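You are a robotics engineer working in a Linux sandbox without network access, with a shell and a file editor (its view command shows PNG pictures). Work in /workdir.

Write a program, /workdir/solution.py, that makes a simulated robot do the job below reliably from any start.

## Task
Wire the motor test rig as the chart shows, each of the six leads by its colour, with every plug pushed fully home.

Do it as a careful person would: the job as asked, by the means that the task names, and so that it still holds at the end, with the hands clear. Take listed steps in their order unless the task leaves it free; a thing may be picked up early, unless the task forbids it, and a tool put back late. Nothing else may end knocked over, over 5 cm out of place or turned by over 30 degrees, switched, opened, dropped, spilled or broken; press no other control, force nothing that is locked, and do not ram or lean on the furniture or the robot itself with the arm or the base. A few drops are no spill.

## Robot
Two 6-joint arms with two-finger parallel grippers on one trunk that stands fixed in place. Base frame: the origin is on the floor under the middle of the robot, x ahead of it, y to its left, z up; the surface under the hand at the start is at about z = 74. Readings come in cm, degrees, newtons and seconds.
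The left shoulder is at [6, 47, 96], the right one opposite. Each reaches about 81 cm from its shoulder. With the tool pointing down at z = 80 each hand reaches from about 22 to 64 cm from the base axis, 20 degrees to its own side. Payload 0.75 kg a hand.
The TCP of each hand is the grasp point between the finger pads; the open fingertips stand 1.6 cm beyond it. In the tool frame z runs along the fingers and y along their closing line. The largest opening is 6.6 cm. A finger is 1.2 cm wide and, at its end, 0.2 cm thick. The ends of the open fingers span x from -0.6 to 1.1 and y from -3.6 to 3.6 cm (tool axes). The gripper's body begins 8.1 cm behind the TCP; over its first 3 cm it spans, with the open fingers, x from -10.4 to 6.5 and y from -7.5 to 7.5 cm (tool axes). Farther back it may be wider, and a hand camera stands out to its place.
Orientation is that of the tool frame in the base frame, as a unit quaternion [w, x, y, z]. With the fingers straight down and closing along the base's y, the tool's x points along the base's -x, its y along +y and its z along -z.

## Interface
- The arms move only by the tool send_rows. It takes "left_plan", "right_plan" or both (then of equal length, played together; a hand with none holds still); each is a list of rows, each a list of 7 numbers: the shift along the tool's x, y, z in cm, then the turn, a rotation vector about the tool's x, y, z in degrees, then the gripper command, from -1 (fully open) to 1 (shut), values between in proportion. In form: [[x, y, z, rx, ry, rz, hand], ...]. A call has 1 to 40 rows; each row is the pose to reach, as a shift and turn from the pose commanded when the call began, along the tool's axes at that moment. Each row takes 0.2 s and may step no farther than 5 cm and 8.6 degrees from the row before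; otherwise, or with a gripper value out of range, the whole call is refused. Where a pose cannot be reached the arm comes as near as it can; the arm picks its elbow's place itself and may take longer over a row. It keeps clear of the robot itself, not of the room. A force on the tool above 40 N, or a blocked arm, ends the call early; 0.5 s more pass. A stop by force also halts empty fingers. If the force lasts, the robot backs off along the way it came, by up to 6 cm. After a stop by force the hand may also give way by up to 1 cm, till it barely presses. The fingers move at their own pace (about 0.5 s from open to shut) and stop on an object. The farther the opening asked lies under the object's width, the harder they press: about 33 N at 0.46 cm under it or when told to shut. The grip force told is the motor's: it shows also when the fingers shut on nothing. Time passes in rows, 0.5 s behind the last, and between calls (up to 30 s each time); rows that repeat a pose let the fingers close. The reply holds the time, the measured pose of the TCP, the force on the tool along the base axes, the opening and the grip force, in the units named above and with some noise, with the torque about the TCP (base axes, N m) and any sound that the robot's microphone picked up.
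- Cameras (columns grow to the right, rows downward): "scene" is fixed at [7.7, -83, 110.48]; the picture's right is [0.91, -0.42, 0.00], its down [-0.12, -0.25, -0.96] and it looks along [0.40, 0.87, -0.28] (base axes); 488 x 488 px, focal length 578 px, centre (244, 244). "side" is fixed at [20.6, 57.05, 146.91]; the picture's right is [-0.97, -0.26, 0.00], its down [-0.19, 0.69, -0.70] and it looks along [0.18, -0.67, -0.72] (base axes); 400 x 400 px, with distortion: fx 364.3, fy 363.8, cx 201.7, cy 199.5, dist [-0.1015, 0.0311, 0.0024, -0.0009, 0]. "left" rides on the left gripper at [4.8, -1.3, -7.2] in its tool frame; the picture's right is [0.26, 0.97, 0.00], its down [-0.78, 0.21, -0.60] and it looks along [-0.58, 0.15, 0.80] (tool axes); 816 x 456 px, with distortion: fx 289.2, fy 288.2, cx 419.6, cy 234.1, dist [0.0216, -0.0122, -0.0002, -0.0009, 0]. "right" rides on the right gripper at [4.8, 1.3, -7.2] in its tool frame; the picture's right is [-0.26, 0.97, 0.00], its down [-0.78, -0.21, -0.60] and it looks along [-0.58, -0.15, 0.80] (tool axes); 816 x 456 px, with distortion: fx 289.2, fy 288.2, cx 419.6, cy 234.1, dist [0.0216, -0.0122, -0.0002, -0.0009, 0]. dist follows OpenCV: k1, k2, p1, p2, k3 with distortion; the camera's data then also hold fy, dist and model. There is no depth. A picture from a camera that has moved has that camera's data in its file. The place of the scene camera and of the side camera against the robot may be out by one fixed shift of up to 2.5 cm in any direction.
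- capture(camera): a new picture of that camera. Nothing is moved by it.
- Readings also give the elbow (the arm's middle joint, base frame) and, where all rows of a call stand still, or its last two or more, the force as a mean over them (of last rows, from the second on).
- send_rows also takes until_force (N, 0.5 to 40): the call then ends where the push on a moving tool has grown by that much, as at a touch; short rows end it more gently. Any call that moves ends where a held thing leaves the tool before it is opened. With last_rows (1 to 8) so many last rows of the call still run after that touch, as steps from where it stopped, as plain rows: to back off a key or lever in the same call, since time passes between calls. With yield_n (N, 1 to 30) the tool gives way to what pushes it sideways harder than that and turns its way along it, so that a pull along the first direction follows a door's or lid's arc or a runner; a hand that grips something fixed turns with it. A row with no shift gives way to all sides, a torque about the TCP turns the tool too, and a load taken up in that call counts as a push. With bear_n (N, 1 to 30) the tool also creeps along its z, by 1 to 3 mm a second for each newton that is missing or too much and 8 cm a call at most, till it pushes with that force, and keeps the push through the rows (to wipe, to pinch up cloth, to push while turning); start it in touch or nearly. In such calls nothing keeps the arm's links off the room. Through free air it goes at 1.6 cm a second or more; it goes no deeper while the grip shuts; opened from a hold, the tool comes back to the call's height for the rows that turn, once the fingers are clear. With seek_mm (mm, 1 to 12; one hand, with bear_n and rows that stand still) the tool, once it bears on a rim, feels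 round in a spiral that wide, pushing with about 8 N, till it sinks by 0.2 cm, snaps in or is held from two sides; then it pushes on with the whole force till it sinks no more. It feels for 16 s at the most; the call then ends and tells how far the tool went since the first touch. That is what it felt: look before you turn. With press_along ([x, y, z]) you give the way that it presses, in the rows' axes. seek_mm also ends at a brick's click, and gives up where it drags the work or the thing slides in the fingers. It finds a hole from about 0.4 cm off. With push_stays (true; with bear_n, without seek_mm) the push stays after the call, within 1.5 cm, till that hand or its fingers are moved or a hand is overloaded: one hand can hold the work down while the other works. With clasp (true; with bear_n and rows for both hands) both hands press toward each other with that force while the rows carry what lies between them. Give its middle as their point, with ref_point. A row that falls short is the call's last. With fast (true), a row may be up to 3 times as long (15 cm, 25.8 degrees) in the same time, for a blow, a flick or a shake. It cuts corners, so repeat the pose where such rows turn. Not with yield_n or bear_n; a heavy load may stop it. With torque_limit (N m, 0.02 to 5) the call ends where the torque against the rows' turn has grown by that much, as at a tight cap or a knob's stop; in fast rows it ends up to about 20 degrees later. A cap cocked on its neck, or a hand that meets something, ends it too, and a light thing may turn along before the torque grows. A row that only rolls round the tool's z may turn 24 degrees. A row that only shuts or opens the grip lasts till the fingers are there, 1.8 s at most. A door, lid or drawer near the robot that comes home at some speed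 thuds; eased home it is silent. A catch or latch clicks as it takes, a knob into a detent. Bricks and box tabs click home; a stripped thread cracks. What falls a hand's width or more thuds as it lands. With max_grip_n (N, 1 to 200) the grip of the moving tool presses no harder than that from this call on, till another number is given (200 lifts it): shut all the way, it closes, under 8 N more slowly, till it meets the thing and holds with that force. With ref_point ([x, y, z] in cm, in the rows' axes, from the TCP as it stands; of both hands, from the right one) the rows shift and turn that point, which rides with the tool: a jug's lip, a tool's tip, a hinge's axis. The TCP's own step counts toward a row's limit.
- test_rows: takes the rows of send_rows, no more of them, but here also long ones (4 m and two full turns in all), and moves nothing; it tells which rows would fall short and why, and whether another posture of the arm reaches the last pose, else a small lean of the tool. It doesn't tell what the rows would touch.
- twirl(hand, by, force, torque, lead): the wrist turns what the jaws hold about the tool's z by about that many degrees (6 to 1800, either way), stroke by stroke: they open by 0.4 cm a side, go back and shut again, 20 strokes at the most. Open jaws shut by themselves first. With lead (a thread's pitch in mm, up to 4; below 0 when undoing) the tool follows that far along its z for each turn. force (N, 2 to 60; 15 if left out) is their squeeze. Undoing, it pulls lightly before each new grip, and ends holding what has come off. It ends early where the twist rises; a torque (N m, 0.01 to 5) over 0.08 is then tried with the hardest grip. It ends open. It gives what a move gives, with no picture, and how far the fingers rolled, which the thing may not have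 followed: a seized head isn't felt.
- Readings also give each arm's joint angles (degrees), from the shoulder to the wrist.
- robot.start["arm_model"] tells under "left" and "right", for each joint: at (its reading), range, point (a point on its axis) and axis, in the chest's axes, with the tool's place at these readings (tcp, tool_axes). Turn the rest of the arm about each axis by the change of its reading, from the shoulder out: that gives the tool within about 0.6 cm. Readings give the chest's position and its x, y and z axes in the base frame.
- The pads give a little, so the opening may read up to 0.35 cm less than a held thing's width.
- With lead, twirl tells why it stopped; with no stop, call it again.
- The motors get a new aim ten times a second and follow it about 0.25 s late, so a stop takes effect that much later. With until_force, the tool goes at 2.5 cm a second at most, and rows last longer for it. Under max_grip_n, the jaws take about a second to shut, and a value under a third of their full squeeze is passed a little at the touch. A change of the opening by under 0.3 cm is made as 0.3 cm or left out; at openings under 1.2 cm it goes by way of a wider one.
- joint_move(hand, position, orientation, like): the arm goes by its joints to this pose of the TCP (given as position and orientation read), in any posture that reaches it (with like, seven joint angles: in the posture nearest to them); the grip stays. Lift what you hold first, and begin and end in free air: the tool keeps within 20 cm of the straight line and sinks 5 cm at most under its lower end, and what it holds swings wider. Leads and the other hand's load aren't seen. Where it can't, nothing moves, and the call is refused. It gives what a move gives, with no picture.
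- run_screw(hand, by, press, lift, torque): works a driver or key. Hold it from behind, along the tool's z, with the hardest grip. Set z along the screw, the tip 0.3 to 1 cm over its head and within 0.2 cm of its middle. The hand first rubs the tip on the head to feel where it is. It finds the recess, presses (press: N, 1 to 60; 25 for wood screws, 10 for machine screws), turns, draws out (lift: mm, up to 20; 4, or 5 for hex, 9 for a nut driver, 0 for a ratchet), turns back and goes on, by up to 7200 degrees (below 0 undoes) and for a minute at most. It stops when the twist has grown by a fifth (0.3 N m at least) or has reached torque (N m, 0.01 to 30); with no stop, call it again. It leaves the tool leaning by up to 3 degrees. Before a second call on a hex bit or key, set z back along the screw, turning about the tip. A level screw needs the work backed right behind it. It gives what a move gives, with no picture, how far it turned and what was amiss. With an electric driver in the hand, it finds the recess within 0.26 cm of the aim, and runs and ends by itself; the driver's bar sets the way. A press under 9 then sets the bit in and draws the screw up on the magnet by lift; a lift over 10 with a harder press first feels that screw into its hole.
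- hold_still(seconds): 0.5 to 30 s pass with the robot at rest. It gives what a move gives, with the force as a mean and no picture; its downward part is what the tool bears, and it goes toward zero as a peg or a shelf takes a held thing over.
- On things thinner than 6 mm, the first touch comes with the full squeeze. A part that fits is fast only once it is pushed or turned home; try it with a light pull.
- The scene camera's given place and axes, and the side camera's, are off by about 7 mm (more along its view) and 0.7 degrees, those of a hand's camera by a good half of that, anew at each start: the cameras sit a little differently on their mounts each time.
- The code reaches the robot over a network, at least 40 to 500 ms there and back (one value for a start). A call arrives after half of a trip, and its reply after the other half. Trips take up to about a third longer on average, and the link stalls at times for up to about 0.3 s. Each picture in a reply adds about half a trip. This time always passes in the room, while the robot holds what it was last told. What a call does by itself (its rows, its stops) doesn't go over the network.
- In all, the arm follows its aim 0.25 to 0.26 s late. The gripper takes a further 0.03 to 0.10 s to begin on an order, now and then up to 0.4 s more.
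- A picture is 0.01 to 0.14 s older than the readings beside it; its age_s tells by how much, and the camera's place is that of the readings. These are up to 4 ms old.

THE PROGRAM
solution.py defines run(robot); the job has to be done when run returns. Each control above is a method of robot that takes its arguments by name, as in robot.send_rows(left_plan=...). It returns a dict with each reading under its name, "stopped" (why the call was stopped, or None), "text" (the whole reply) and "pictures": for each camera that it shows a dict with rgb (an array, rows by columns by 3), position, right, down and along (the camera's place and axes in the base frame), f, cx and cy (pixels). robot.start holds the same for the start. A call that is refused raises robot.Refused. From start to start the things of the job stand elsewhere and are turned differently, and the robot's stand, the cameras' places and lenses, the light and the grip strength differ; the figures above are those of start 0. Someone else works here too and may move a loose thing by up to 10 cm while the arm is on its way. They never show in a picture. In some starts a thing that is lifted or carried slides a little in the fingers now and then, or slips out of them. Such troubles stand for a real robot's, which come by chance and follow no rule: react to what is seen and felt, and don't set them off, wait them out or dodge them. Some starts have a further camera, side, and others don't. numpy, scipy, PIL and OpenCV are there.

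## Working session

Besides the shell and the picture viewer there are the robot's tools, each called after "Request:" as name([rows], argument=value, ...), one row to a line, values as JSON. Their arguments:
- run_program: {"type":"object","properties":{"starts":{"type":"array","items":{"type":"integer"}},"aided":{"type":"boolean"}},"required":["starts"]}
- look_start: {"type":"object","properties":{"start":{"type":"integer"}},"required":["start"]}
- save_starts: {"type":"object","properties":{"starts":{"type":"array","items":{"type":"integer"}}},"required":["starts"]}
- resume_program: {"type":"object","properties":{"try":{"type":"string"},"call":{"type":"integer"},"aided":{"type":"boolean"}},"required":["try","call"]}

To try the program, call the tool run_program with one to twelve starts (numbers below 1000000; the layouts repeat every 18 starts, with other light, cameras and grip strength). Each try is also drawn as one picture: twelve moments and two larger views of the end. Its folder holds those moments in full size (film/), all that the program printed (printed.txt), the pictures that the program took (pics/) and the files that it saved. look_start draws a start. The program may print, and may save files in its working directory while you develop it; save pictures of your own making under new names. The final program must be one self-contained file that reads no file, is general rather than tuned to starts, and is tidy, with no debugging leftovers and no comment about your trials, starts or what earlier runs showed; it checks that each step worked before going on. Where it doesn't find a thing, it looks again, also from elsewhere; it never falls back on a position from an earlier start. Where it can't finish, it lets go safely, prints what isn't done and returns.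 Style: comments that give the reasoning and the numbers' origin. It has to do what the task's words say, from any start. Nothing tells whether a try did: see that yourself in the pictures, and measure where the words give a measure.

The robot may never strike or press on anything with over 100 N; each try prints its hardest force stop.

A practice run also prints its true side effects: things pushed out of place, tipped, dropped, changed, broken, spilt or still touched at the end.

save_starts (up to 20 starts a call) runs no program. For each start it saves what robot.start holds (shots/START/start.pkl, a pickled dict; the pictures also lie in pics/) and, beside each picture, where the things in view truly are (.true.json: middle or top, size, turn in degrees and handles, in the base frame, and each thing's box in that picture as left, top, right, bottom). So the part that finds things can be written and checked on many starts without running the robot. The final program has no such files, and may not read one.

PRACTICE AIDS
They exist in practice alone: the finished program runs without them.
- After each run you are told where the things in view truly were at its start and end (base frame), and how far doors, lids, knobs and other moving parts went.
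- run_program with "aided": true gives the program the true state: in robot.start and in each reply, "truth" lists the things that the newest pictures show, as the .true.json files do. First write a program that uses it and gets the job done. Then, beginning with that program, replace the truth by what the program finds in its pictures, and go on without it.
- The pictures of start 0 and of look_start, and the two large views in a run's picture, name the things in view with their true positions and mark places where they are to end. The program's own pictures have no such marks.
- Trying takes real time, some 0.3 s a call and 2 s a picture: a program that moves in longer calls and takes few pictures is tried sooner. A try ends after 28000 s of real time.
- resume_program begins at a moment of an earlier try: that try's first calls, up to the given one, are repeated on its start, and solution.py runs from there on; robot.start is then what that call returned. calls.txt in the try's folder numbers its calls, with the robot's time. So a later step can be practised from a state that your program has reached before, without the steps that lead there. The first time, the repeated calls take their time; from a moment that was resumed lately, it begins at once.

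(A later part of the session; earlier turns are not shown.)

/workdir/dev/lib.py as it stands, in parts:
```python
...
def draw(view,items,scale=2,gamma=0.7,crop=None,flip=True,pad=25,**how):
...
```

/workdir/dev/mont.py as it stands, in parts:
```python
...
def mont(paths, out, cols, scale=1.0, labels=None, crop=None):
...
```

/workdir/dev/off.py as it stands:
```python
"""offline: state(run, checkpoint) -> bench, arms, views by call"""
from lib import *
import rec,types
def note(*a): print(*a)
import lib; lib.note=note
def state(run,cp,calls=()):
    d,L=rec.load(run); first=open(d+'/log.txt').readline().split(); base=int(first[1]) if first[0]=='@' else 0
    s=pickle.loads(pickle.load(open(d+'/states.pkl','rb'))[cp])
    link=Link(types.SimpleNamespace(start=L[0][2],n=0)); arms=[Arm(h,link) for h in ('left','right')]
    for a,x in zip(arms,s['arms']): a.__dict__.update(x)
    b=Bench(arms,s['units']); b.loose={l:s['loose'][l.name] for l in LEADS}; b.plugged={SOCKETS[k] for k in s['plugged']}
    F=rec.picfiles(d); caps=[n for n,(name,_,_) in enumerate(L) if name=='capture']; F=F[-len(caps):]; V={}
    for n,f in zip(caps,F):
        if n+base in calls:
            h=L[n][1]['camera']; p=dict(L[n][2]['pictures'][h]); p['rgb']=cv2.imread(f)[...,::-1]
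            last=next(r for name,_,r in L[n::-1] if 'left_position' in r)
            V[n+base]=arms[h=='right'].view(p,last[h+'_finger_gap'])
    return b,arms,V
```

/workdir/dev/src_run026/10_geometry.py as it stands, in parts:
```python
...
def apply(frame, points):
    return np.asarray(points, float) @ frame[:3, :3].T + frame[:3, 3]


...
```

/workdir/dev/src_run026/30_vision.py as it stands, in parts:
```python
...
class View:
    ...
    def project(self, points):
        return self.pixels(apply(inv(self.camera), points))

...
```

Request:
run_program(starts=[112,113,115,116,118,119,120,122,124,125,129,147])

```text
start 112: the program ran to its end; ended at 631 s after 370 calls; force stops 0; side effects: none; picture: runs/027_start112/film.png
truly, at the start (base frame, cm): red lead middle [28.8, 14.5, 74.3]; red plug middle [40.3, 17.7, 74.6], turned -88.0 degrees; red plug middle [40.5, 12.1, 74.6], turned -88.0 degrees; green lead middle [28.7, 27.7, 74.3]; green plug middle [40.4, 29.8, 74.6], turned -93.0 degrees; green plug middle [40.1, 24.2, 74.6], turned -93.0 degrees; blue lead middle [30.7, 3.7, 74.3]; blue plug middle [42.4, 1.2, 74.6], turned -115.0 degrees; blue plug middle [40.0, -3.8, 74.6], turned -115.0 degrees; yellow lead middle [29.3, -13.5, 74.3]; yellow plug middle [41.1, -10.4, 74.6], turned -89.0 degrees; yellow plug middle [41.3, -16.0, 74.6], turned -89.0 degrees; white lead middle [26.8, -29.4, 74.3]; white plug middle [36.1, -21.7, 74.6], turned -64.0 degrees; white plug middle [38.5, -26.8, 74.6], turned -64.0 degrees; black lead middle [30.4, -36.8, 74.3]
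truly, at the end (base frame, cm): red lead middle [39.2, 12.3, 75.9]; red plug middle [50.1, 20.5, 78.0], turned -90.0 degrees; red plug middle [50.1, 4.0, 78.0], turned -90.0 degrees; green lead middle [41.1, 14.5, 76.6]; green plug middle [50.1, 28.5, 78.0], turned -89.0 degrees; green plug middle [50.1, 0.4, 78.0], turned -90.0 degrees; blue lead middle [39.1, 4.7, 75.9]; blue plug middle [50.1, 12.5, 78.0], turned -89.0 degrees; blue plug middle [50.1, -3.2, 78.0], turned -90.0 degrees; yellow lead middle [39.1, -14.4, 75.9]; yellow plug middle [50.4, -6.8, 78.0], turned -90.0 degrees; yellow plug middle [50.4, -22.0, 78.0], turned -90.0 degrees; white lead middle [39.6, -20.4, 76.0]; white plug middle [50.1, -10.4, 78.0], turned -89.0 degrees; white plug middle [50.1, -30.5, 78.0], turned -90.0 degrees; black lead middle [40.8, -27.1, 76.2]

start 113: the program ran to its end; ended at 664 s after 440 calls; force stops 0; side effects: none; picture: runs/027_start113/film.png
truly, at the start (base frame, cm): red lead middle [28.4, 7.6, 74.3]; red plug middle [40.1, 10.2, 74.6], turned -91.0 degrees; red plug middle [40.0, 4.6, 74.6], turned -91.0 degrees; green lead middle [31.4, 19.9, 74.3]; green plug middle [43.4, 20.2, 74.6], turned -102.0 degrees; green plug middle [42.2, 14.7, 74.6], turned -102.0 degrees; blue lead middle [32.7, -9.0, 74.3]; blue plug middle [42.6, -2.2, 74.6], turned -69.0 degrees; blue plug middle [44.6, -7.4, 74.6], turned -69.0 degrees; yellow lead middle [31.6, -18.2, 74.3]; yellow plug middle [43.4, -15.0, 74.6], turned -88.0 degrees; yellow plug middle [43.6, -20.6, 74.6], turned -88.0 degrees; white lead middle [33.3, -28.1, 74.3]; white plug middle [45.3, -26.8, 74.6], turned -97.0 degrees; white plug middle [44.6, -32.4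, 74.6], turned -97.0 degrees; black lead middle [26.3, -47.0, 74.3]
truly, at the end (base frame, cm): red lead middle [39.2, 7.4, 75.9]; red plug middle [50.1, 15.5, 78.0], turned -90.0 degrees; red plug middle [50.1, -1.0, 78.0], turned -91.0 degrees; green lead middle [41.0, 9.4, 76.7]; green plug middle [50.0, 23.5, 78.0], turned -88.0 degrees; green plug middle [50.1, -4.6, 78.1], turned -90.0 degrees; blue lead middle [39.1, -0.3, 76.0]; blue plug middle [50.1, 7.5, 78.0], turned -90.0 degrees; blue plug middle [50.1, -8.2, 78.0], turned -90.0 degrees; yellow lead middle [39.1, -19.3, 75.9]; yellow plug middle [50.4, -11.8, 78.0], turned -90.0 degrees; yellow plug middle [50.4, -27.0, 78.0], turned -90.0 degrees; white lead middle [39.6, -25.5, 75.8]; white plug middle [50.1, -15.4, 77.9], turned -89.0 degrees; white plug middle [50.1, -35.5, 78.0], turned -90.0 degrees; black lead middle [40.7, -32.3, 76.2]

start 115: the program ran to its end; ended at 771 s after 460 calls; force stops 0; side effects: none; picture: runs/027_start115/film.png
truly, at the start (base frame, cm): red lead middle [32.2, 7.6, 74.3]; red plug middle [43.5, 11.5, 74.6], turned -84.0 degrees; red plug middle [44.0, 5.9, 74.6], turned -84.0 degrees; green lead middle [29.5, 20.9, 74.3]; green plug middle [41.4, 21.7, 74.6], turned -99.0 degrees; green plug middle [40.5, 16.2, 74.6], turned -99.0 degrees; blue lead middle [33.6, -5.3, 74.3]; blue plug middle [45.1, -1.7, 74.6], turned -86.0 degrees; blue plug middle [45.4, -7.3, 74.6], turned -86.0 degrees; yellow lead middle [26.4, -15.8, 74.4]; yellow plug middle [37.9, -11.0, 74.6], turned -77.0 degrees; yellow plug middle [38.3, -16.2, 74.7], turned -77.0 degrees; white lead middle [31.8, -22.8, 74.4]; white plug middle [43.7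, -23.7, 74.6], turned -106.0 degrees; white plug middle [42.0, -29.0, 74.6], turned -109.0 degrees; black lead middle [32.9, -40.1, 74.3]
truly, at the end (base frame, cm): red lead middle [39.2, 7.4, 75.9]; red plug middle [50.1, 15.5, 78.0], turned -90.0 degrees; red plug middle [50.1, -1.0, 78.0], turned -90.0 degrees; green lead middle [41.1, 9.6, 76.5]; green plug middle [50.1, 23.5, 78.0], turned -90.0 degrees; green plug middle [50.1, -4.6, 77.9], turned -91.0 degrees; blue lead middle [39.1, -0.3, 75.8]; blue plug middle [50.1, 7.5, 78.0], turned -90.0 degrees; blue plug middle [50.1, -8.2, 77.9], turned -91.0 degrees; yellow lead middle [39.1, -19.3, 75.9]; yellow plug middle [50.4, -11.8, 78.0], turned -90.0 degrees; yellow plug middle [50.4, -27.0, 78.0], turned -90.0 degrees; white lead middle [39.6, -25.4, 76.0]; white plug middle [50.1, -15.4, 78.0], turned -90.0 degrees; white plug middle [50.1, -35.5, 77.9], turned -91.0 degrees; black lead middle [40.7, -32.2, 76.1]

start 116: the program ran to its end; ended at 795 s after 380 calls; force stops 0; side effects: none; picture: runs/027_start116/film.png
truly, at the start (base frame, cm): red lead middle [28.2, 10.9, 74.3]; red plug middle [38.5, 17.1, 74.6], turned -73.0 degrees; red plug middle [40.2, 11.7, 74.6], turned -73.0 degrees; green lead middle [29.8, 28.2, 74.3]; green plug middle [41.7, 28.8, 74.6], turned -101.0 degrees; green plug middle [40.7, 23.3, 74.6], turned -101.0 degrees; blue lead middle [26.9, 0.2, 74.4]; blue plug middle [38.5, 3.8, 74.6], turned -87.0 degrees; blue plug middle [38.5, -2.0, 74.6], turned -84.0 degrees; yellow lead middle [31.7, -4.9, 74.3]; yellow plug middle [43.7, -7.1, 74.6], turned -114.0 degrees; yellow plug middle [41.5, -12.2, 74.6], turned -114.0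 degrees; white lead middle [30.8, -24.9, 74.3]; white plug middle [41.4, -19.1, 74.6], turned -75.0 degrees; white plug middle [42.8, -24.5, 74.6], turned -75.0 degrees; black lead middle [26.8, -32.6, 74.3]
truly, at the end (base frame, cm): red lead middle [39.2, 12.5, 76.0]; red plug middle [50.1, 20.5, 78.0], turned -90.0 degrees; red plug middle [50.1, 4.1, 78.0], turned -92.0 degrees; green lead middle [41.1, 14.5, 76.7]; green plug middle [50.1, 28.5, 78.0], turned -89.0 degrees; green plug middle [50.1, 0.4, 78.0], turned -90.0 degrees; blue lead middle [39.1, 4.7, 76.0]; blue plug middle [50.1, 12.5, 78.0], turned -90.0 degrees; blue plug middle [50.1, -3.2, 78.0], turned -91.0 degrees; yellow lead middle [39.1, -14.3, 75.9]; yellow plug middle [50.4, -6.8, 78.0], turned -90.0 degrees; yellow plug middle [50.4, -22.0, 78.0], turned -90.0 degrees; white lead middle [39.6, -20.5, 75.9]; white plug middle [50.1, -10.4, 78.0], turned -90.0 degrees; white plug middle [50.1, -30.5, 78.0], turned -91.0 degrees; black lead middle [40.7, -27.1, 76.3]

start 118: the program ran to its end; ended at 649 s after 417 calls; force stops 0; side effects: none; picture: runs/027_start118/film.png
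truly, at the start (base frame, cm): red lead middle [32.8, 29.0, 74.3]; red plug middle [44.1, 25.0, 74.6], turned -123.0 degrees; red plug middle [41.0, 20.3, 74.6], turned -123.0 degrees; green lead middle [32.5, 39.9, 74.3]; green plug middle [43.9, 36.2, 74.6], turned -121.0 degrees; green plug middle [41.0, 31.5, 74.6], turned -121.0 degrees; blue lead middle [29.0, 7.4, 74.3]; blue plug middle [39.4, 13.4, 74.6], turned -73.0 degrees; blue plug middle [41.0, 8.1, 74.6], turned -73.0 degrees; yellow lead middle [30.9, -1.7, 74.3]; yellow plug middle [41.9, 3.8, 74.6], turned -76.0 degrees; yellow plug middle [43.2, -1.6, 74.6], turned -76.0 degrees; white lead middle [26.8, -14.5, 74.3]; white plug middle [37.4, -8.9, 74.6], turned -76.0 degrees; white plug middle [38.8, -14.4, 74.6], turned -76.0 degrees; black lead middle [33.4, -23.2, 74.3]
truly, at the end (base frame, cm): red lead middle [39.2, 22.4, 76.0]; red plug middle [50.1, 30.5, 78.0], turned -90.0 degrees; red plug middle [50.1, 14.0, 78.0], turned -91.0 degrees; green lead middle [41.0, 24.4, 76.7]; green plug middle [50.1, 38.4, 78.1], turned -88.0 degrees; green plug middle [50.1, 10.4, 78.0], turned -91.0 degrees; blue lead middle [39.1, 14.6, 76.0]; blue plug middle [50.1, 22.5, 78.0], turned -89.0 degrees; blue plug middle [50.1, 6.8, 78.0], turned -91.0 degrees; yellow lead middle [39.1, -4.5, 75.9]; yellow plug middle [50.4, 3.2, 78.0], turned -90.0 degrees; yellow plug middle [50.4, -12.0, 78.0], turned -90.0 degrees; white lead middle [39.6, -10.5, 76.0]; white plug middle [50.1, -0.4, 78.0], turned -89.0 degrees; white plug middle [50.1, -20.5, 78.0], turned -91.0 degrees; black lead middle [40.7, -17.3, 76.3]

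start 119: the program ran to its end; ended at 657 s after 401 calls; force stops 0; side effects: none; picture: runs/027_start119/film.png
truly, at the start (base frame, cm): red lead middle [31.3, 3.7, 74.3]; red plug middle [39.1, 12.8, 74.6], turned -54.0 degrees; red plug middle [42.4, 8.3, 74.6], turned -56.0 degrees; green lead middle [27.7, 18.0, 74.3]; green plug middle [36.6, 26.0, 74.6], turned -61.0 degrees; green plug middle [39.3, 21.1, 74.6], turned -61.0 degrees; blue lead middle [27.2, -5.3, 74.5]; blue plug middle [38.1, 0.9, 74.6], turned -69.0 degrees; blue plug middle [37.9, -3.4, 74.6], turned -61.0 degrees; yellow lead middle [35.0, -8.1, 74.3]; yellow plug middle [47.0, -7.4, 74.6], turned -104.0 degrees; yellow plug middle [46.3, -13.0, 74.6], turned -102.0 degrees; white lead middle [28.9, -24.2, 74.3]; white plug middle [40.5, -21.0, 74.6], turned -88.0 degrees; white plug middle [40.7, -26.6, 74.6], turned -88.0 degrees; black lead middle [28.4, -36.3, 74.3]
truly, at the end (base frame, cm): red lead middle [39.2, 12.3, 75.8]; red plug middle [50.1, 20.5, 78.0], turned -90.0 degrees; red plug middle [50.1, 4.0, 78.0], turned -90.0 degrees; green lead middle [41.1, 14.6, 76.6]; green plug middle [50.1, 28.5, 78.0], turned -90.0 degrees; green plug middle [50.1, 0.4, 78.0], turned -91.0 degrees; blue lead middle [39.1, 4.6, 76.0]; blue plug middle [50.1, 12.5, 78.0], turned -90.0 degrees; blue plug middle [50.1, -3.2, 78.0], turned -90.0 degrees; yellow lead middle [39.1, -14.3, 75.9]; yellow plug middle [50.4, -6.8, 78.0], turned -90.0 degrees; yellow plug middle [50.4, -22.0, 78.0], turned -90.0 degrees; white lead middle [39.6, -20.5, 76.0]; white plug middle [50.1, -10.4, 78.0], turned -89.0 degrees; white plug middle [50.1, -30.5, 78.0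], turned -91.0 degrees; black lead middle [40.8, -27.2, 76.3]

start 120: the program ran to its end; ended at 561 s after 378 calls; force stops 0; side effects: none; picture: runs/027_start120/film.png
truly, at the start (base frame, cm): red lead middle [29.4, 17.6, 74.3]; red plug middle [41.3, 18.6, 74.6], turned -99.0 degrees; red plug middle [40.5, 13.0, 74.6], turned -99.0 degrees; green lead middle [33.7, 39.5, 74.3]; green plug middle [45.2, 36.1, 74.6], turned -120.0 degrees; green plug middle [42.4, 31.3, 74.6], turned -120.0 degrees; blue lead middle [29.6, 6.4, 74.3]; blue plug middle [41.4, 8.4, 74.6], turned -94.0 degrees; blue plug middle [41.0, 2.8, 74.6], turned -94.0 degrees; yellow lead middle [30.8, -6.6, 74.3]; yellow plug middle [42.4, -2.8, 74.6], turned -83.0 degrees; yellow plug middle [42.9, -8.0, 74.6], turned -93.0 degrees; white lead middle [27.5, -12.1, 74.4]; white plug middle [39.2, -12.3, 74.6], turned -107.0 degrees; white plug middle [38.2, -18.1, 74.6], turned -110.0 degrees; black lead middle [33.8, -34.8, 74.3]
truly, at the end (base frame, cm): red lead middle [39.2, 17.1, 75.9]; red plug middle [50.1, 25.5, 78.0], turned -90.0 degrees; red plug middle [50.1, 9.0, 78.0], turned -90.0 degrees; green lead middle [41.0, 19.4, 76.7]; green plug middle [50.1, 33.4, 78.0], turned -88.0 degrees; green plug middle [50.1, 5.4, 78.0], turned -90.0 degrees; blue lead middle [39.1, 9.8, 76.0]; blue plug middle [50.1, 17.5, 78.0], turned -90.0 degrees; blue plug middle [50.1, 1.8, 78.0], turned -90.0 degrees; yellow lead middle [39.1, -9.4, 75.9]; yellow plug middle [50.4, -1.8, 78.0], turned -90.0 degrees; yellow plug middle [50.4, -17.0, 78.0], turned -90.0 degrees; white lead middle [39.6, -15.5, 75.9]; white plug middle [50.1, -5.4, 78.0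], turned -90.0 degrees; white plug middle [50.1, -25.4, 78.0], turned -91.0 degrees; black lead middle [40.7, -22.3, 76.4]

start 122: the program ran to its end; ended at 2232 s after 1228 calls; force stops 1, the hardest at 46 N; side effects: none; picture: runs/027_start122/film.png
truly, at the start (base frame, cm): red lead middle [26.7, 5.4, 74.3]; red plug middle [38.0, 9.4, 74.6], turned -82.0 degrees; red plug middle [38.5, 3.8, 74.6], turned -83.0 degrees; green lead middle [32.8, 23.3, 74.3]; green plug middle [44.0, 19.2, 74.6], turned -123.0 degrees; green plug middle [41.0, 14.6, 74.6], turned -123.0 degrees; blue lead middle [31.8, 0.9, 74.3]; blue plug middle [43.6, -0.2, 74.6], turned -105.0 degrees; blue plug middle [42.4, -4.9, 74.6], turned -109.0 degrees; yellow lead middle [32.1, -25.5, 74.3]; yellow plug middle [43.2, -20.4, 74.6], turned -78.0 degrees; yellow plug middle [44.3, -26.0, 74.6], turned -79.0 degrees; white lead middle [27.1, -30.1, 74.4]; white plug middle [37.7, -25.0, 74.6], turned -80.0 degrees; white plug middle [39.3, -30.5, 74.6], turned -77.0 degrees; black lead middle [29.5, -38.5, 74.3]
truly, at the end (base frame, cm): red lead middle [40.1, 7.5, 75.6]; red plug middle [50.1, 15.5, 78.0], turned -90.0 degrees; red plug middle [50.1, -1.0, 78.0], turned -91.0 degrees; green lead middle [41.4, 9.8, 76.6]; green plug middle [50.0, 23.4, 78.0], turned -86.0 degrees; green plug middle [50.1, -4.6, 78.0], turned -90.0 degrees; blue lead middle [40.9, 3.6, 75.5]; blue plug middle [50.1, 7.5, 78.0], turned -90.0 degrees; blue plug middle [50.1, -8.2, 77.9], turned -90.0 degrees; yellow lead middle [39.1, -19.3, 75.9]; yellow plug middle [50.4, -11.8, 78.0], turned -90.0 degrees; yellow plug middle [50.4, -27.0, 78.0], turned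 -90.0 degrees; white lead middle [39.6, -25.4, 76.0]; white plug middle [50.1, -15.4, 78.0], turned -90.0 degrees; white plug middle [50.1, -35.4, 77.9], turned -92.0 degrees; black lead middle [40.8, -32.2, 76.3]

start 124: the program ran to its end; ended at 633 s after 398 calls; force stops 0; side effects: none; picture: runs/027_start124/film.png
truly, at the start (base frame, cm): red lead middle [33.4, 6.8, 74.3]; red plug middle [45.0, 9.6, 74.6], turned -90.0 degrees; red plug middle [45.0, 4.0, 74.6], turned -90.0 degrees; green lead middle [29.0, 15.1, 74.3]; green plug middle [40.5, 18.5, 74.6], turned -87.0 degrees; green plug middle [40.8, 12.9, 74.6], turned -87.0 degrees; blue lead middle [30.2, -5.0, 74.3]; blue plug middle [42.0, -3.0, 74.6], turned -94.0 degrees; blue plug middle [41.6, -8.6, 74.6], turned -94.0 degrees; yellow lead middle [27.7, -17.6, 74.4]; yellow plug middle [39.0, -12.7, 74.6], turned -78.0 degrees; yellow plug middle [39.8, -18.3, 74.7], turned -81.0 degrees; white lead middle [29.5, -21.6, 74.3]; white plug middle [41.7, -22.8, 74.6], turned -109.0 degrees; white plug middle [39.4, -28.1, 74.6], turned -105.0 degrees; black lead middle [32.0, -38.7, 74.3]
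truly, at the end (base frame, cm): red lead middle [39.2, 7.4, 75.9]; red plug middle [50.1, 15.5, 78.0], turned -89.0 degrees; red plug middle [50.1, -1.0, 78.0], turned -90.0 degrees; green lead middle [41.0, 9.5, 76.7]; green plug middle [50.1, 23.5, 78.0], turned -88.0 degrees; green plug middle [50.1, -4.6, 78.0], turned -91.0 degrees; blue lead middle [39.1, -0.5, 75.9]; blue plug middle [50.0, 7.4, 78.0], turned -87.0 degrees; blue plug middle [50.1, -8.2, 78.0], turned -90.0 degrees; yellow lead middle [39.1, -19.4, 76.0]; yellow plug middle [50.4, -11.8, 78.0], turned -90.0 degrees; yellow plug middle [50.4, -27.0, 78.0], turned -90.0 degrees; white lead middle [39.6, -25.4, 75.8]; white plug middle [50.1, -15.5, 77.9], turned -89.0 degrees; white plug middle [50.1, -35.5, 77.9], turned -90.0 degrees; black lead middle [40.7, -32.2, 76.4]

start 125: the program ran to its end; ended at 595 s after 384 calls; force stops 0; side effects: none; picture: runs/027_start125/film.png
truly, at the start (base frame, cm): red lead middle [26.9, 12.5, 74.3]; red plug middle [38.9, 12.0, 74.6], turned -105.0 degrees; red plug middle [37.4, 6.6, 74.6], turned -107.0 degrees; green lead middle [26.7, 24.9, 74.3]; green plug middle [38.7, 23.8, 74.6], turned -109.0 degrees; green plug middle [36.9, 18.5, 74.6], turned -109.0 degrees; blue lead middle [33.5, 5.7, 74.3]; blue plug middle [45.1, 8.4, 74.6], turned -90.0 degrees; blue plug middle [45.1, 2.8, 74.6], turned -90.0 degrees; yellow lead middle [34.5, -16.0, 74.3]; yellow plug middle [46.6, -14.1, 74.6], turned -95.0 degrees; yellow plug middle [46.1, -19.7, 74.6], turned -95.0 degrees; white lead middle [28.4, -30.9, 74.3]; white plug middle [39.3, -25.9, 74.6], turned -79.0 degrees; white plug middle [40.4, -31.4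, 74.6], turned -79.0 degrees; black lead middle [31.7, -44.0, 74.3]
truly, at the end (base frame, cm): red lead middle [39.2, 7.3, 75.9]; red plug middle [50.1, 15.5, 78.0], turned -89.0 degrees; red plug middle [50.1, -1.0, 78.0], turned -90.0 degrees; green lead middle [41.0, 9.4, 76.7]; green plug middle [50.0, 23.5, 78.1], turned -88.0 degrees; green plug middle [50.1, -4.6, 78.0], turned -90.0 degrees; blue lead middle [39.1, -0.3, 75.9]; blue plug middle [50.1, 7.5, 78.0], turned -89.0 degrees; blue plug middle [50.1, -8.2, 78.0], turned -91.0 degrees; yellow lead middle [39.1, -19.4, 75.9]; yellow plug middle [50.4, -11.8, 78.0], turned -90.0 degrees; yellow plug middle [50.4, -27.0, 78.0], turned -90.0 degrees; white lead middle [39.6, -25.5, 76.0]; white plug middle [50.1, -15.4, 78.0], turned -89.0 degrees; white plug middle [50.1, -35.5, 78.0], turned -90.0 degrees; black lead middle [40.8, -32.3, 76.3]

start 129: the program ran to its end; ended at 947 s after 537 calls; force stops 0; side effects: none; picture: runs/027_start129/film.png
truly, at the start (base frame, cm): red lead middle [39.4, 6.7, 74.3]; red plug middle [51.2, 9.1, 74.6], turned -92.0 degrees; red plug middle [51.0, 3.5, 74.6], turned -92.0 degrees; green lead middle [36.0, 18.7, 74.3]; green plug middle [46.1, 25.1, 74.6], turned -71.0 degrees; green plug middle [47.9, 19.8, 74.6], turned -71.0 degrees; blue lead middle [35.1, -3.4, 74.4]; blue plug middle [46.5, -0.8, 74.6], turned -90.0 degrees; blue plug middle [46.9, -4.9, 74.6], turned -85.0 degrees; yellow lead middle [38.5, -8.8, 74.3]; yellow plug middle [50.5, -11.5, 74.6], turned -115.0 degrees; yellow plug middle [48.0, -16.5, 74.6], turned -116.0 degrees; white lead middle [28.7, -27.5, 74.3]; white plug middle [40.0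, -23.4, 74.6], turned -84.0 degrees; white plug middle [40.6, -29.0, 74.6], turned -84.0 degrees; black lead middle [26.2, -41.7, 74.2]
truly, at the end (base frame, cm): red lead middle [44.2, 7.2, 75.8]; red plug middle [55.1, 15.5, 78.0], turned -90.0 degrees; red plug middle [55.0, -1.1, 77.9], turned -88.0 degrees; green lead middle [46.0, 9.5, 76.7]; green plug middle [55.1, 23.4, 78.0], turned -88.0 degrees; green plug middle [55.1, -4.6, 78.0], turned -91.0 degrees; blue lead middle [44.1, -0.3, 76.0]; blue plug middle [55.1, 7.5, 78.0], turned -89.0 degrees; blue plug middle [55.1, -8.2, 78.0], turned -89.0 degrees; yellow lead middle [46.4, -16.1, 78.4]; yellow plug middle [55.4, -11.8, 78.0], turned -90.0 degrees; yellow plug middle [55.3, -27.0, 78.0], turned -90.0 degrees; white lead middle [44.6, -25.7, 76.1]; white plug middle [55.1, -15.4, 78.0], turned -89.0 degrees; white plug middle [55.1, -35.5, 78.0], turned -90.0 degrees; black lead middle [45.8, -32.3, 76.4]

start 147: the program ran to its end; ended at 687 s after 418 calls; force stops 0; side effects: none; picture: runs/027_start147/film.png
truly, at the start (base frame, cm): red lead middle [39.4, 6.7, 74.3]; red plug middle [51.2, 9.1, 74.6], turned -92.0 degrees; red plug middle [51.0, 3.5, 74.6], turned -92.0 degrees; green lead middle [36.0, 18.7, 74.3]; green plug middle [46.1, 25.1, 74.6], turned -71.0 degrees; green plug middle [47.9, 19.8, 74.6], turned -71.0 degrees; blue lead middle [35.1, -3.4, 74.4]; blue plug middle [46.5, -0.8, 74.6], turned -90.0 degrees; blue plug middle [46.9, -4.9, 74.6], turned -85.0 degrees; yellow lead middle [38.5, -8.8, 74.3]; yellow plug middle [50.5, -11.5, 74.6], turned -115.0 degrees; yellow plug middle [48.0, -16.5, 74.6], turned -116.0 degrees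; white lead middle [28.7, -27.5, 74.3]; white plug middle [40.0, -23.4, 74.6], turned -84.0 degrees; white plug middle [40.6, -29.0, 74.6], turned -84.0 degrees; black lead middle [26.2, -41.7, 74.2]
truly, at the end (base frame, cm): red lead middle [44.2, 7.1, 75.9]; red plug middle [55.1, 15.5, 78.1], turned -89.0 degrees; red plug middle [55.1, -1.0, 77.9], turned -90.0 degrees; green lead middle [46.1, 9.5, 76.7]; green plug middle [55.1, 23.5, 78.0], turned -89.0 degrees; green plug middle [55.1, -4.6, 78.0], turned -91.0 degrees; blue lead middle [44.1, -0.4, 76.0]; blue plug middle [55.1, 7.4, 78.0], turned -89.0 degrees; blue plug middle [55.1, -8.2, 78.0], turned -90.0 degrees; yellow lead middle [44.1, -19.0, 75.8]; yellow plug middle [55.4, -11.8, 78.0], turned -90.0 degrees; yellow plug middle [55.4, -27.0, 78.0], turned -90.0 degrees; white lead middle [44.6, -25.4, 75.9]; white plug middle [55.1, -15.4, 77.9], turned -88.0 degrees; white plug middle [55.1, -35.4, 78.0], turned -92.0 degrees; black lead middle [45.8, -32.1, 76.1]
```

```bash
cd /workdir/dev; cp -r src src_run027; grep -H OPEN /workdir/runs/027_*/log.txt | sed 's/.*runs\///' | tr '\n' ' '; echo; python lg.py 027_start122 | cut -c1-330
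```

```text
027_start112/log.txt:OPEN [] t 631.2 call 370 027_start113/log.txt:OPEN [] t 664.4 call 440 027_start115/log.txt:OPEN [] t 771.0 call 460 027_start116/log.txt:OPEN [] t 795.1 call 380 027_start118/log.txt:OPEN [] t 648.7 call 417 027_start119/log.txt:OPEN [] t 656.9 call 401 027_start120/log.txt:OPEN [] t 561.0 call 378 027_start122/log.txt:OPEN [] t 2231.4 call 1228 027_start124/log.txt:OPEN [] t 632.6 call 398 027_start125/log.txt:OPEN [] t 594.8 call 384 027_start129/log.txt:OPEN [] t 946.5 call 537 027_start147/log.txt:OPEN [] t 687.4 call 418 
 survey [True, True] [51.02 -9.68 73.99] [-0.13 -0.15  0.01  0.1   2.16  5.32] [-0.25 -0.38  0.62  1.15  0.39 -0.9 ]
@47 yellow1(44,-26 11°)(43,-20 12°) | driver R25 o2.3 | h0.94.. g1.21 i0.89 a0.86 s0.81 A.. 8:0.79 14:1.48*
@68 yellow1(44,-26 5°) | probe R35 o2.3 | h0.94.. g1.17 i0.77 a0.77 s0.79 A.. 8:0.75 14:1.61*
@89 blue1(43,0 -14°)(42,-5 -19°) | Z motor L30 | h0.99.. g1.6 i0.96 a0.96 s0.85 A... 8:0.41 14:0.9*
@112 blue1(43,-6 -25°) | driver R30 | h0.99... g1.6 i0.95 a0.95 s0.82 A.. 8:0.33 14:0.95*
@135 red1(38,10 -3°)(40,8 32°) | X motor L30 | h0.99. g1.6 i0.96 a0.95 s0.75 A... 8:0.53 14:0.92*
@157 red1(40,7 39°) | L20 r0.16 SKIM STAGE [40.44 10.28] -14 | h0.76.. g1.6
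@170 red1(40,9 22°) | L10 b7.6 o1.3 r0.28 STAGE [37.44 11.27] -14 | h0.83... g0.31
@185 red2(43,11 -23°) | driver L40 o2.3 | h0.95^13 tilted 17.. g1.83 FAILED pick
@199 red1(43,11 -23°) | driver L27 b2.0 | h0.98^11..... g1.87 FAILED pick
@213 red1(43,11 -24°) | L20 b3.6 o1.7 r0.01 STAGE [44.97 2.3 ] -26 | h0.97^11. g0.51
@228 red1(44,4 -64°) | driver L22 | h0.64 tilted 31. g1.95 FAILED pick
@239 red1(44,4 -63°) | driver L31 b2.0 o2.3 | h0.6. g1.91 FAILED pick
@249 white3(39,-30 7°) | jog unit R15 | h0.97. g1.6 i0.84 a0.84 s0.71 A... 8:0.36 14:0.8*
@276 white2(37,-20 50°) | driver R15 | h0.95. d0.22 g1.6 i0.78 a0.76 s0.82 A..... 8:0.45 14:0.96*
@301 black1(41,-35 1°)(41,-41 0°) | driver R30 skew-12 o2.6 | h0.91.. g1.21 i0.62 AGAIN0.78(0.42,-0.01,-3.35) a0.8 s0.87 A..... 8:0.67 14:0.97 20:1.21*
@326 black1(41,-41 -48°) | supply R20 o2.3 | h0.94.. g1.21 i0.68 a0.6 s0.96 A..... 8:0.68 14:1.02*
@350 green1(43,19 -33°)(40,15 -33°) | Y motor L20 | h0.99. g1.6 i0.95 awkward 12.490506278766524 [28.91 37.25 86.15 -2.62 52.75 30.57] False FAILED insert
@368 green1(44,19 -31°)(40,15 -19°) | Y motor L20 | h0.99. g1.6 i0.95 a0.95 s0.8 A... 8:0.38 14:0.84*
@390 green1(41,14 -33°) | L10 b5.1 o1.3 covered STAGE [36.  -5.74] -74 | h0.85.. g0.23
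@408 green1(35,-5 -77°) | driver R25 | h0.92... g1.6 i0.96 a0.96 s0.82 A... 8:0.46 14:0.93*
@433 red1(44,4 -64°) | L20 b1.0  STAGE [41.94 10.29] -12 | h0.67.. g1.91 FAILED pick
@446 red1(44,4 -64°) | TUG L20 b8.6 skew10 o1.6 covered |... d0.25 g0.2
@470 red3(43,11 -36°) | L20 b1.0  STAGE [43.45 6.29] -20 | h0.71.. g1.91 FAILED pick
@485 red1(43,11 -37°) | driver L40 skew12 o3.0 r0.3 | h0.97.. g1.95 FAILED pick
@496 red1(43,11 -28°) | driver L40 b2.0 skew12 o3.0 r0.3 | h0.97.. g1.91 FAILED pick
@507 red1(43,11 -24°) | TUG L10 b8.6 skew206 o1.6 covered |.. g0.31
@530 red1(46,10 -38°) | driver L40 skew24 o3.5 | h0.99.... g1.91 FAILED pick
@543 red1(46,10 -21°) | driver L40 b2.0 | h0.66.. g1.91 FAILED pick
@554 s0.77 blas:0.66/0.03 s0.74 whij:0.89/-0.07 s0.78 yelp:0.97/-0.01 s0.63 blad:0.78/-0.03 s0.69 whid:0.88/0.0 s0.74 yeld:0.98/-0.01 s0.83 blud:0.95/-0.12 s0.84 gred:0.94/0.0 s0.9 redd:0.0/-0.02 s0.88 redd:0.02/-0.05 s0.7 bluZ:0.13/-0.01 s0.78 bluZ:0.16/-0.06 s0.69 redX:0.94/0.04 s0.67 greY:0.91/0.02 s0.8 blud:0.96/-0.1... rese
@596 blue11(45,16 35°) | L20 b4.1 o1.3 covered STAGE [44.9 21.3] 51 | h0.91.. g0.47
@631 blue1(44,20 46°) | Z motor L30 | h0.92^7 tilted 23.. g1.6 i0.96 a0.96 s0.84 A..... 8:0.28 14:0.89*
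@657 red1(47,9 -34°) | TUG L20 b4.1 o1.6 covered | h0.7. g0.47
@667 red2(44,15 -10°) | driver L45 b2.0 skew24 o3.5 r0.01 | h0.97..... g1.87 FAILED pick
@683 red1(44,14 -3°) | TUG L10 b5.6 o1.6 covered | h0.68. g0.2
@694 red1(41,15 8°) | driver L35 o2.3 | h0.79... g1.91 FAILED pick
@706 red1(41,15 7° r29) | driver L40 b2.0 skew-12 o3.0 | h0.51.. g1.83 FAILED pick
@717 red1(42,14 -5°) | driver L50 skew24 o3.1 r0.13 | h0.99.. g1.13 FAILED pick
@728 red1(43,14 1°) | TUG L10 b8.6 skew86 o1.6 covered |.. g0.27
@751 red1(48,15 -30°) | TUG L10 b12.1 o1.6 covered |.... g0.2
@764 s0.78 blas:0.67/0.04 s0.78 whij:0.87/-0.06 s0.81 yelp:0.97/-0.0 s0.65 blad:0.76/-0.05 s0.61 whid:0.89/0.07 s0.76 yeld:0.99/-0.01 s0.8 blud:0.96/-0.01 s0.84 gred:0.94/-0.1 s0.9 redd:0.0/0.0 s0.85 redd:0.0/-0.02 s0.67 bluZ:0.96/0.05 s0.71 redX:0.08/-0.39 s0.76 redX:0.09/-0.66 s0.69 greY:0.92/-0.05 s0.84 gred:0.97/-0.09..... r
@808 red2(45,19 -18°)(44,16 -35°) | X motor L20 | h0.99 tilted 19. g1.6 i0.86 a0.9 s0.84 A. 8:0.25 14:0.88*
@831 red1(41,15 -2°) | L10 b3.6 o1.7 STAGE [43.44 10.29] -11 | h0.74.. g0.55
@844 red1(42,10 -27°) | driver L30 | h0.66.. g1.91 FAILED pick
@855 red1(42,10 -27°) | driver L40 b2.0 | h0.55... g1.91 FAILED pick
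@867 red1(42,10 -28°) | L20 b1.0  STAGE [44.93 13.3 ] -5 | h0.65... g1.91 FAILED pick
@879 red1(42,10 -30°) | TUG L10 b8.6 skew47 o1.6 covered |. g0.59
@901 red2(41,14 -18°) | driver L35 b2.0 | h0.6.. g1.91 FAILED pick
@914 red1(41,14 -20°) | driver L30 | h0.69..... g1.91 FAILED pick
@928 s0.78 blas:0.64/0.05 s0.74 whij:0.89/-0.07 s0.77 yelp:0.96/0.0 s0.56 blad:0.78/0.02 s0.69 whid:0.94/0.0 s0.72 yeld:0.98/-0.01 s0.84 blud:0.97/-0.04 s0.82 gred:0.96/0.0 s0.91 redd:0.02/-0.05 s0.86 redd:0.0/-0.03 s0.67 bluZ:0.96/0.04 s0.69 redX:0.95/0.03 s0.68 greY:0.93/-0.07
@957 red1(41,14 -21°) | L20 b1.0  STAGE [40.43 11.28] -11 | h0.71. g1.91 FAILED pick
@966 red1(41,14 -21°) | TUG L10 b8.6 skew260 o1.6 covered |.. g0.27
@989 red2(48,11 -36°) | driver L40 skew24 o3.5 | h0.99.. g1.95 FAILED pick
@1002 red1(47,11 -27°) | driver L30 b2.0 | h0.7. g1.91 FAILED pick
@1012 red1(47,11 -28°) | L20 b3.6 o1.7 covered STAGE [44.96 3.3 ] -24 | h0.7.. d0.23 g0.55
@1029 red1(43,3 -48°) | TUG L20 b5.1 o1.6 covered | h0.65.. d0.21 g0.23
@1041 red2(39,7 -51°) | driver L30 skew-24 o3.1 r0.12 | h0.64.. g1.91 FAILED pick
@1054 red1(39,6 -71°) | driver L30 b2.0 o2.3 r0.01 | h0.65.. g1.91 FAILED pick
@1065 s0.77 blas:0.61/0.02 s0.74 whij:0.88/-0.06 s0.75 yelp:0.96/-0.01 s0.55 blad:0.61/0.04 s0.71 whid:0.89/0.01 s0.73 yeld:0.98/-0.01 s0.78 blud:0.97/-0.01 s0.84 gred:0.95/-0.07 s0.87 redd:0.0/-0.01 s0.84 redd:0.02/-0.04 s0.68 bluZ:0.96/0.04 s0.69 redX:0.95/0.02 s0.68 greY:0.93/-0.06
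@1094 red1(39,6 -71°) | driver L40 o2.3 r0.22 | h0.58. g1.91 FAILED pick
@1103 red1(39,6 -70°) | TUG L10 b8.6 skew81 o1.6 covered |. g0.27
@1125 red1(40,7 -85°) | TUG L10 b7.6 o1.6 covered | h0.7. g0.2
@1136 red2(38,10 -67°) | driver L40 skew-12 o2.6 r0.25 | h0.96^17 tilted 23.. g1.6 i0.98 a0.98 s0.81 A..... 8:0.51 14:0.83*
@1163 s0.78 blas:0.63/0.03 s0.78 whij:0.88/-0.08 s0.78 yelp:0.97/0.0 s0.6 blad:0.79/-0.04 s0.66 whid:0.94/0.02 s0.72 yeld:0.98/-0.01 s0.83 blud:0.97/-0.06 s0.88 gred:0.93/-0.33 s0.91 redd:0.97/-0.02 s0.68 bluZ:0.96/0.04 s0.69 redX:0.94/0.03 s0.67 greY:0.93/-0.06 s0.84 gred:0.98/-0.27.. reseat green driver 1.6 14:0.72 20:0.74 26:
```

```bash
cd /workdir/dev; export OMP_NUM_THREADS=1; cat > hv1.py <<'E'
"""hv1.py run from to: crops of the hover pictures"""
from off import *
import sys,re,functools
rec.load=functools.lru_cache(2)(rec.load)
run=sys.argv[1]; want=set(map(int,sys.argv[2:])); ims=[];lab=[]; T=open(f'/workdir/runs/{run}/log.txt').read().split('\n')
for k,l in enumerate(T):
    if l.startswith('@'): cp=int(l.split()[1])
    if l.startswith('  hover') and cp in want:
        call=int(l.split()[-1]); b,arms,V=state(run,cp,[call]); v=V[call]
        u=v.project(apply(v.tool,[[0.35,0,1.2]])-[0,0,3.3])[0]; print(cp,l,[t for t in T[k:k+9] if 'shut' in t][:1])
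        ims.append(draw(v,[],scale=2.6,crop=(u[0]-85,u[1]-75,u[0]+85,u[1]+75))); lab.append(str(cp))
mont(ims,'/workdir/v/b.png',4,0.9,labels=lab)
E
python hv1.py 027_start122 157 185 199 228 433 485 530 667 706 844 989 1136
```

```text
157   hover (0, 0, 0) 0.76 1 [ 0.15  0.06 -0.08 -0.42  1.2  -0.29] 161 ['  shut 1.6 [-0.3, 0.0, 6.7]']
185   hover (0, 0, 0) 0.95 13 [ -0.22  -0.01   0.19 -13.11  10.99   4.17] 192 ['  shut 1.83 [-0.2, 0.6, 6.1]']
199   hover (0, 0, 0) 0.98 11 [ 0.03  0.12  0.19 -9.54  7.95  3.15] 204 ['  shut 1.87 [-3.7, 4.3, 2.0]']
228   hover (0, 0, 0) 0.64 4 [-0.08  0.06  0.19 -8.8   3.65  2.51] 233 ['  shut 1.95 [-2.1, 3.0, 1.9]']
433   hover (0, 0, 0) 0.67 -5 [-0.05  0.11  0.64  3.82 -6.04  1.32] 440 ['  shut 1.91 [-0.4, 0.8, 4.6]']
485   hover (0, 0, -25) 0.97 0 [ -0.03   0.09   0.24 -30.54  -1.18  -0.44] 490 ['  shut 1.95 [-3.3, 3.6, 2.3]']
530   hover (0, 0, -25) 0.99 -1 [ -0.03   0.11   0.27 -29.33  -0.68  -0.72] 535 ['  shut 1.91 [-1.7, 2.2, 3.3]']
667   hover (0, 0, -25) 0.97 -2 [  0.18   0.23   0.22 -47.    -2.04  -0.95] 674 ['  shut 1.87 [-1.9, 2.4, 2.2]']
706   hover (0.5, 0.4, 25) 0.51 1 [-0.27  0.45  0.5  23.18 -2.49  1.49] 711 ['  shut 1.83 [-1.4, 2.7, 2.0]']
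844   hover (0, 0, 0) 0.66 0 [ 0.22  0.17  0.01  0.09 -1.05 -0.45] 849 ['  shut 1.91 [-4.7, 3.7, 3.7]']
989   hover (0, 0, -25) 0.99 0 [ -0.09   0.05   0.29 -31.4   -0.08   0.42] 996 ['  shut 1.95 [-1.8, 2.6, 3.2]']
1136   hover (0, 0, 0) 0.96 17 [-0.05  0.14  0.07 -5.8  14.82  4.44] 1142 ['  shut 1.6 [-1.0, 1.5, 3.9]']
```

View /workdir/v/b.png

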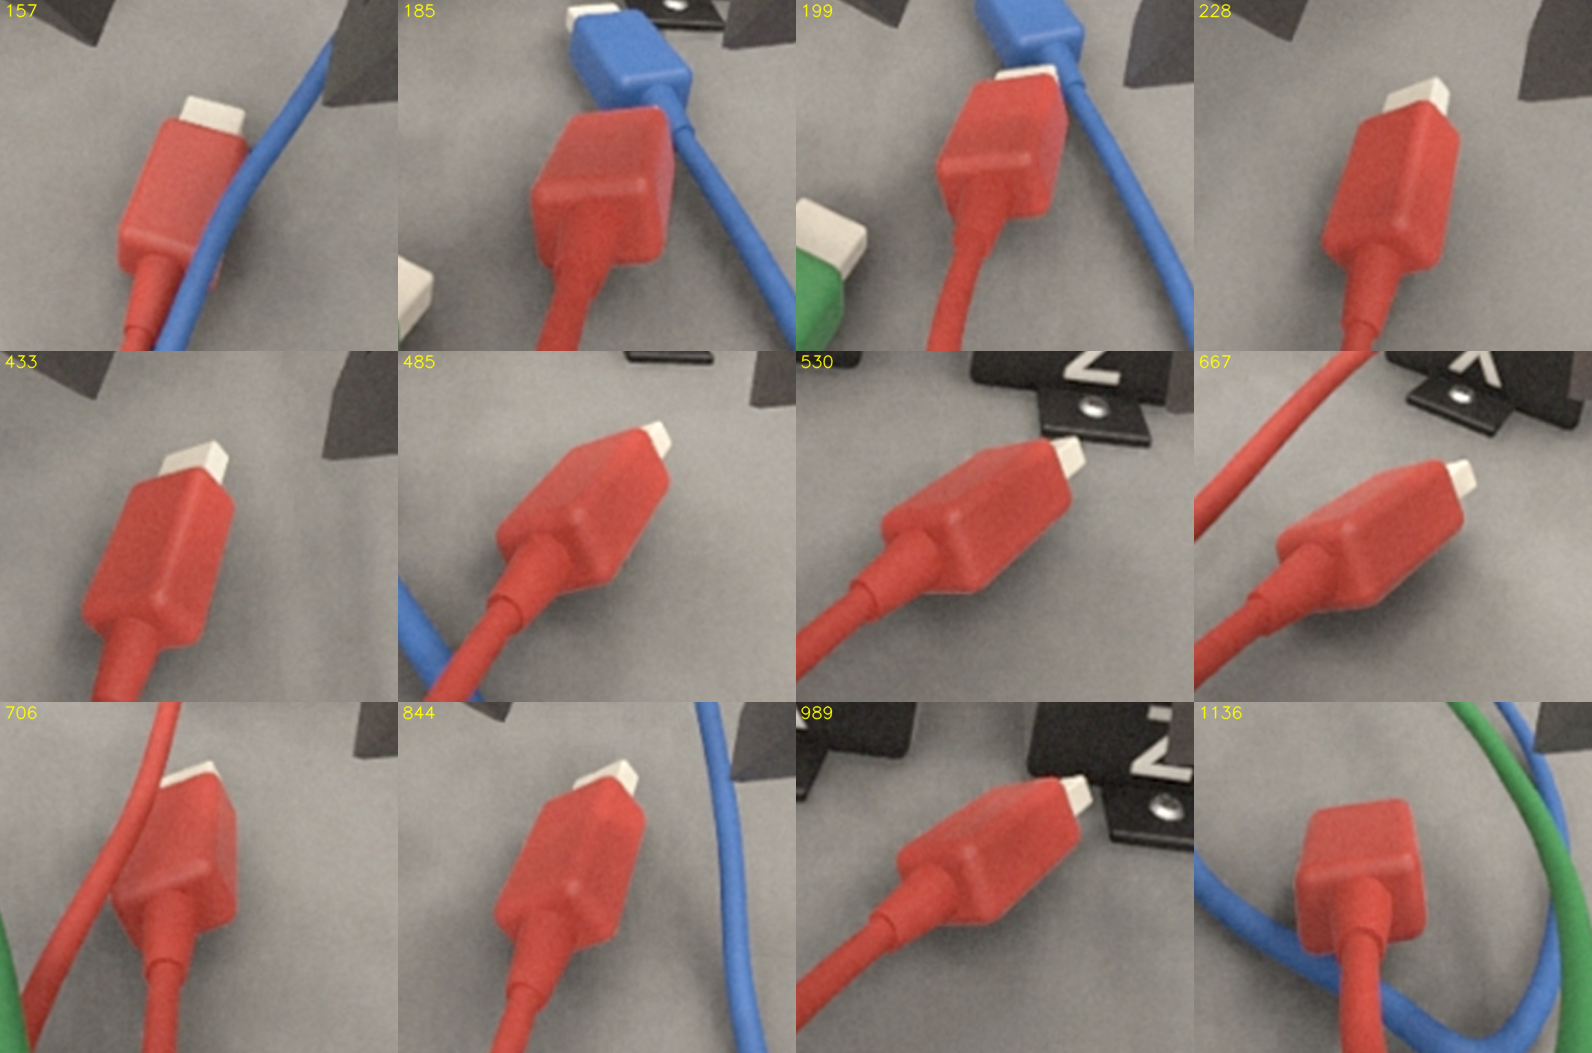

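```bash
cd /workdir/dev; cat > ro1.py <<'E'
import glob,re,numpy as np
f=lambda l:[float(x) for x in re.findall(r'-?\d+\.?\d*(?:e-?\d+)?',l)]
R=[]
for d in sorted(glob.glob('/workdir/runs/02[0-7]_*')):
    back=None
    for l in open(d+'/log.txt'):
        if l.startswith('@'): cp=int(l.split()[1]); hv=None
        if ' -> ' in l: lead=l.split()[0]; back=float(l.split('back ')[1].split()[0]); risk=float(l.split('risk ')[1].split()[0])
        if l.startswith('  hover'): hv=f(l)
        if l.startswith('  shut') and back and back<2.6 and hv: R.append((d.split('/')[-1],cp,lead,hv[3],hv[8],f(l)[0],risk,hv[-1]))
print(len(R))
for r in R:
    w=1.24 if r[2] in('yellow','black') else 1.64
    if (w<r[5]<2.1 or abs(r[4])>7) and '122' not in r[0]: print(r)
import pickle; pickle.dump(R,open('cache/ro1.pkl','wb'))
E
python ro1.py
```

```text
832
('021_start69', 85, 'blue', 0.79, 1.07, 1.65, 0.6, 90.0)
('021_start75', 366, 'black', 0.74, -7.01, 1.19, 0.0, 370.0)
('021_start85', 92, 'red', 0.83, 1.13, 1.65, 0.27, 96.0)
('024_start114', 258, 'black', 0.91, -7.21, 1.2, 0.0, 262.0)
('024_start114', 382, 'white', 0.5, -26.77, 1.6, 0.24, 387.0)
('024_start121', 371, 'black', 0.89, -8.03, 1.19, 0.0, 375.0)
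('024_start96', 342, 'black', 0.86, -7.97, 1.17, 0.0, 346.0)
('026_start126', 47, 'yellow', 0.9, -7.81, 1.2, 0.0, 51.0)
('027_start116', 263, 'black', 0.88, -7.38, 1.21, 0.0, 267.0)
('027_start116', 307, 'green', 0.95, -7.35, 1.6, 0.0, 312.0)
('027_start147', 258, 'black', 0.71, 26.31, 1.18, 0.03, 268.0)
```

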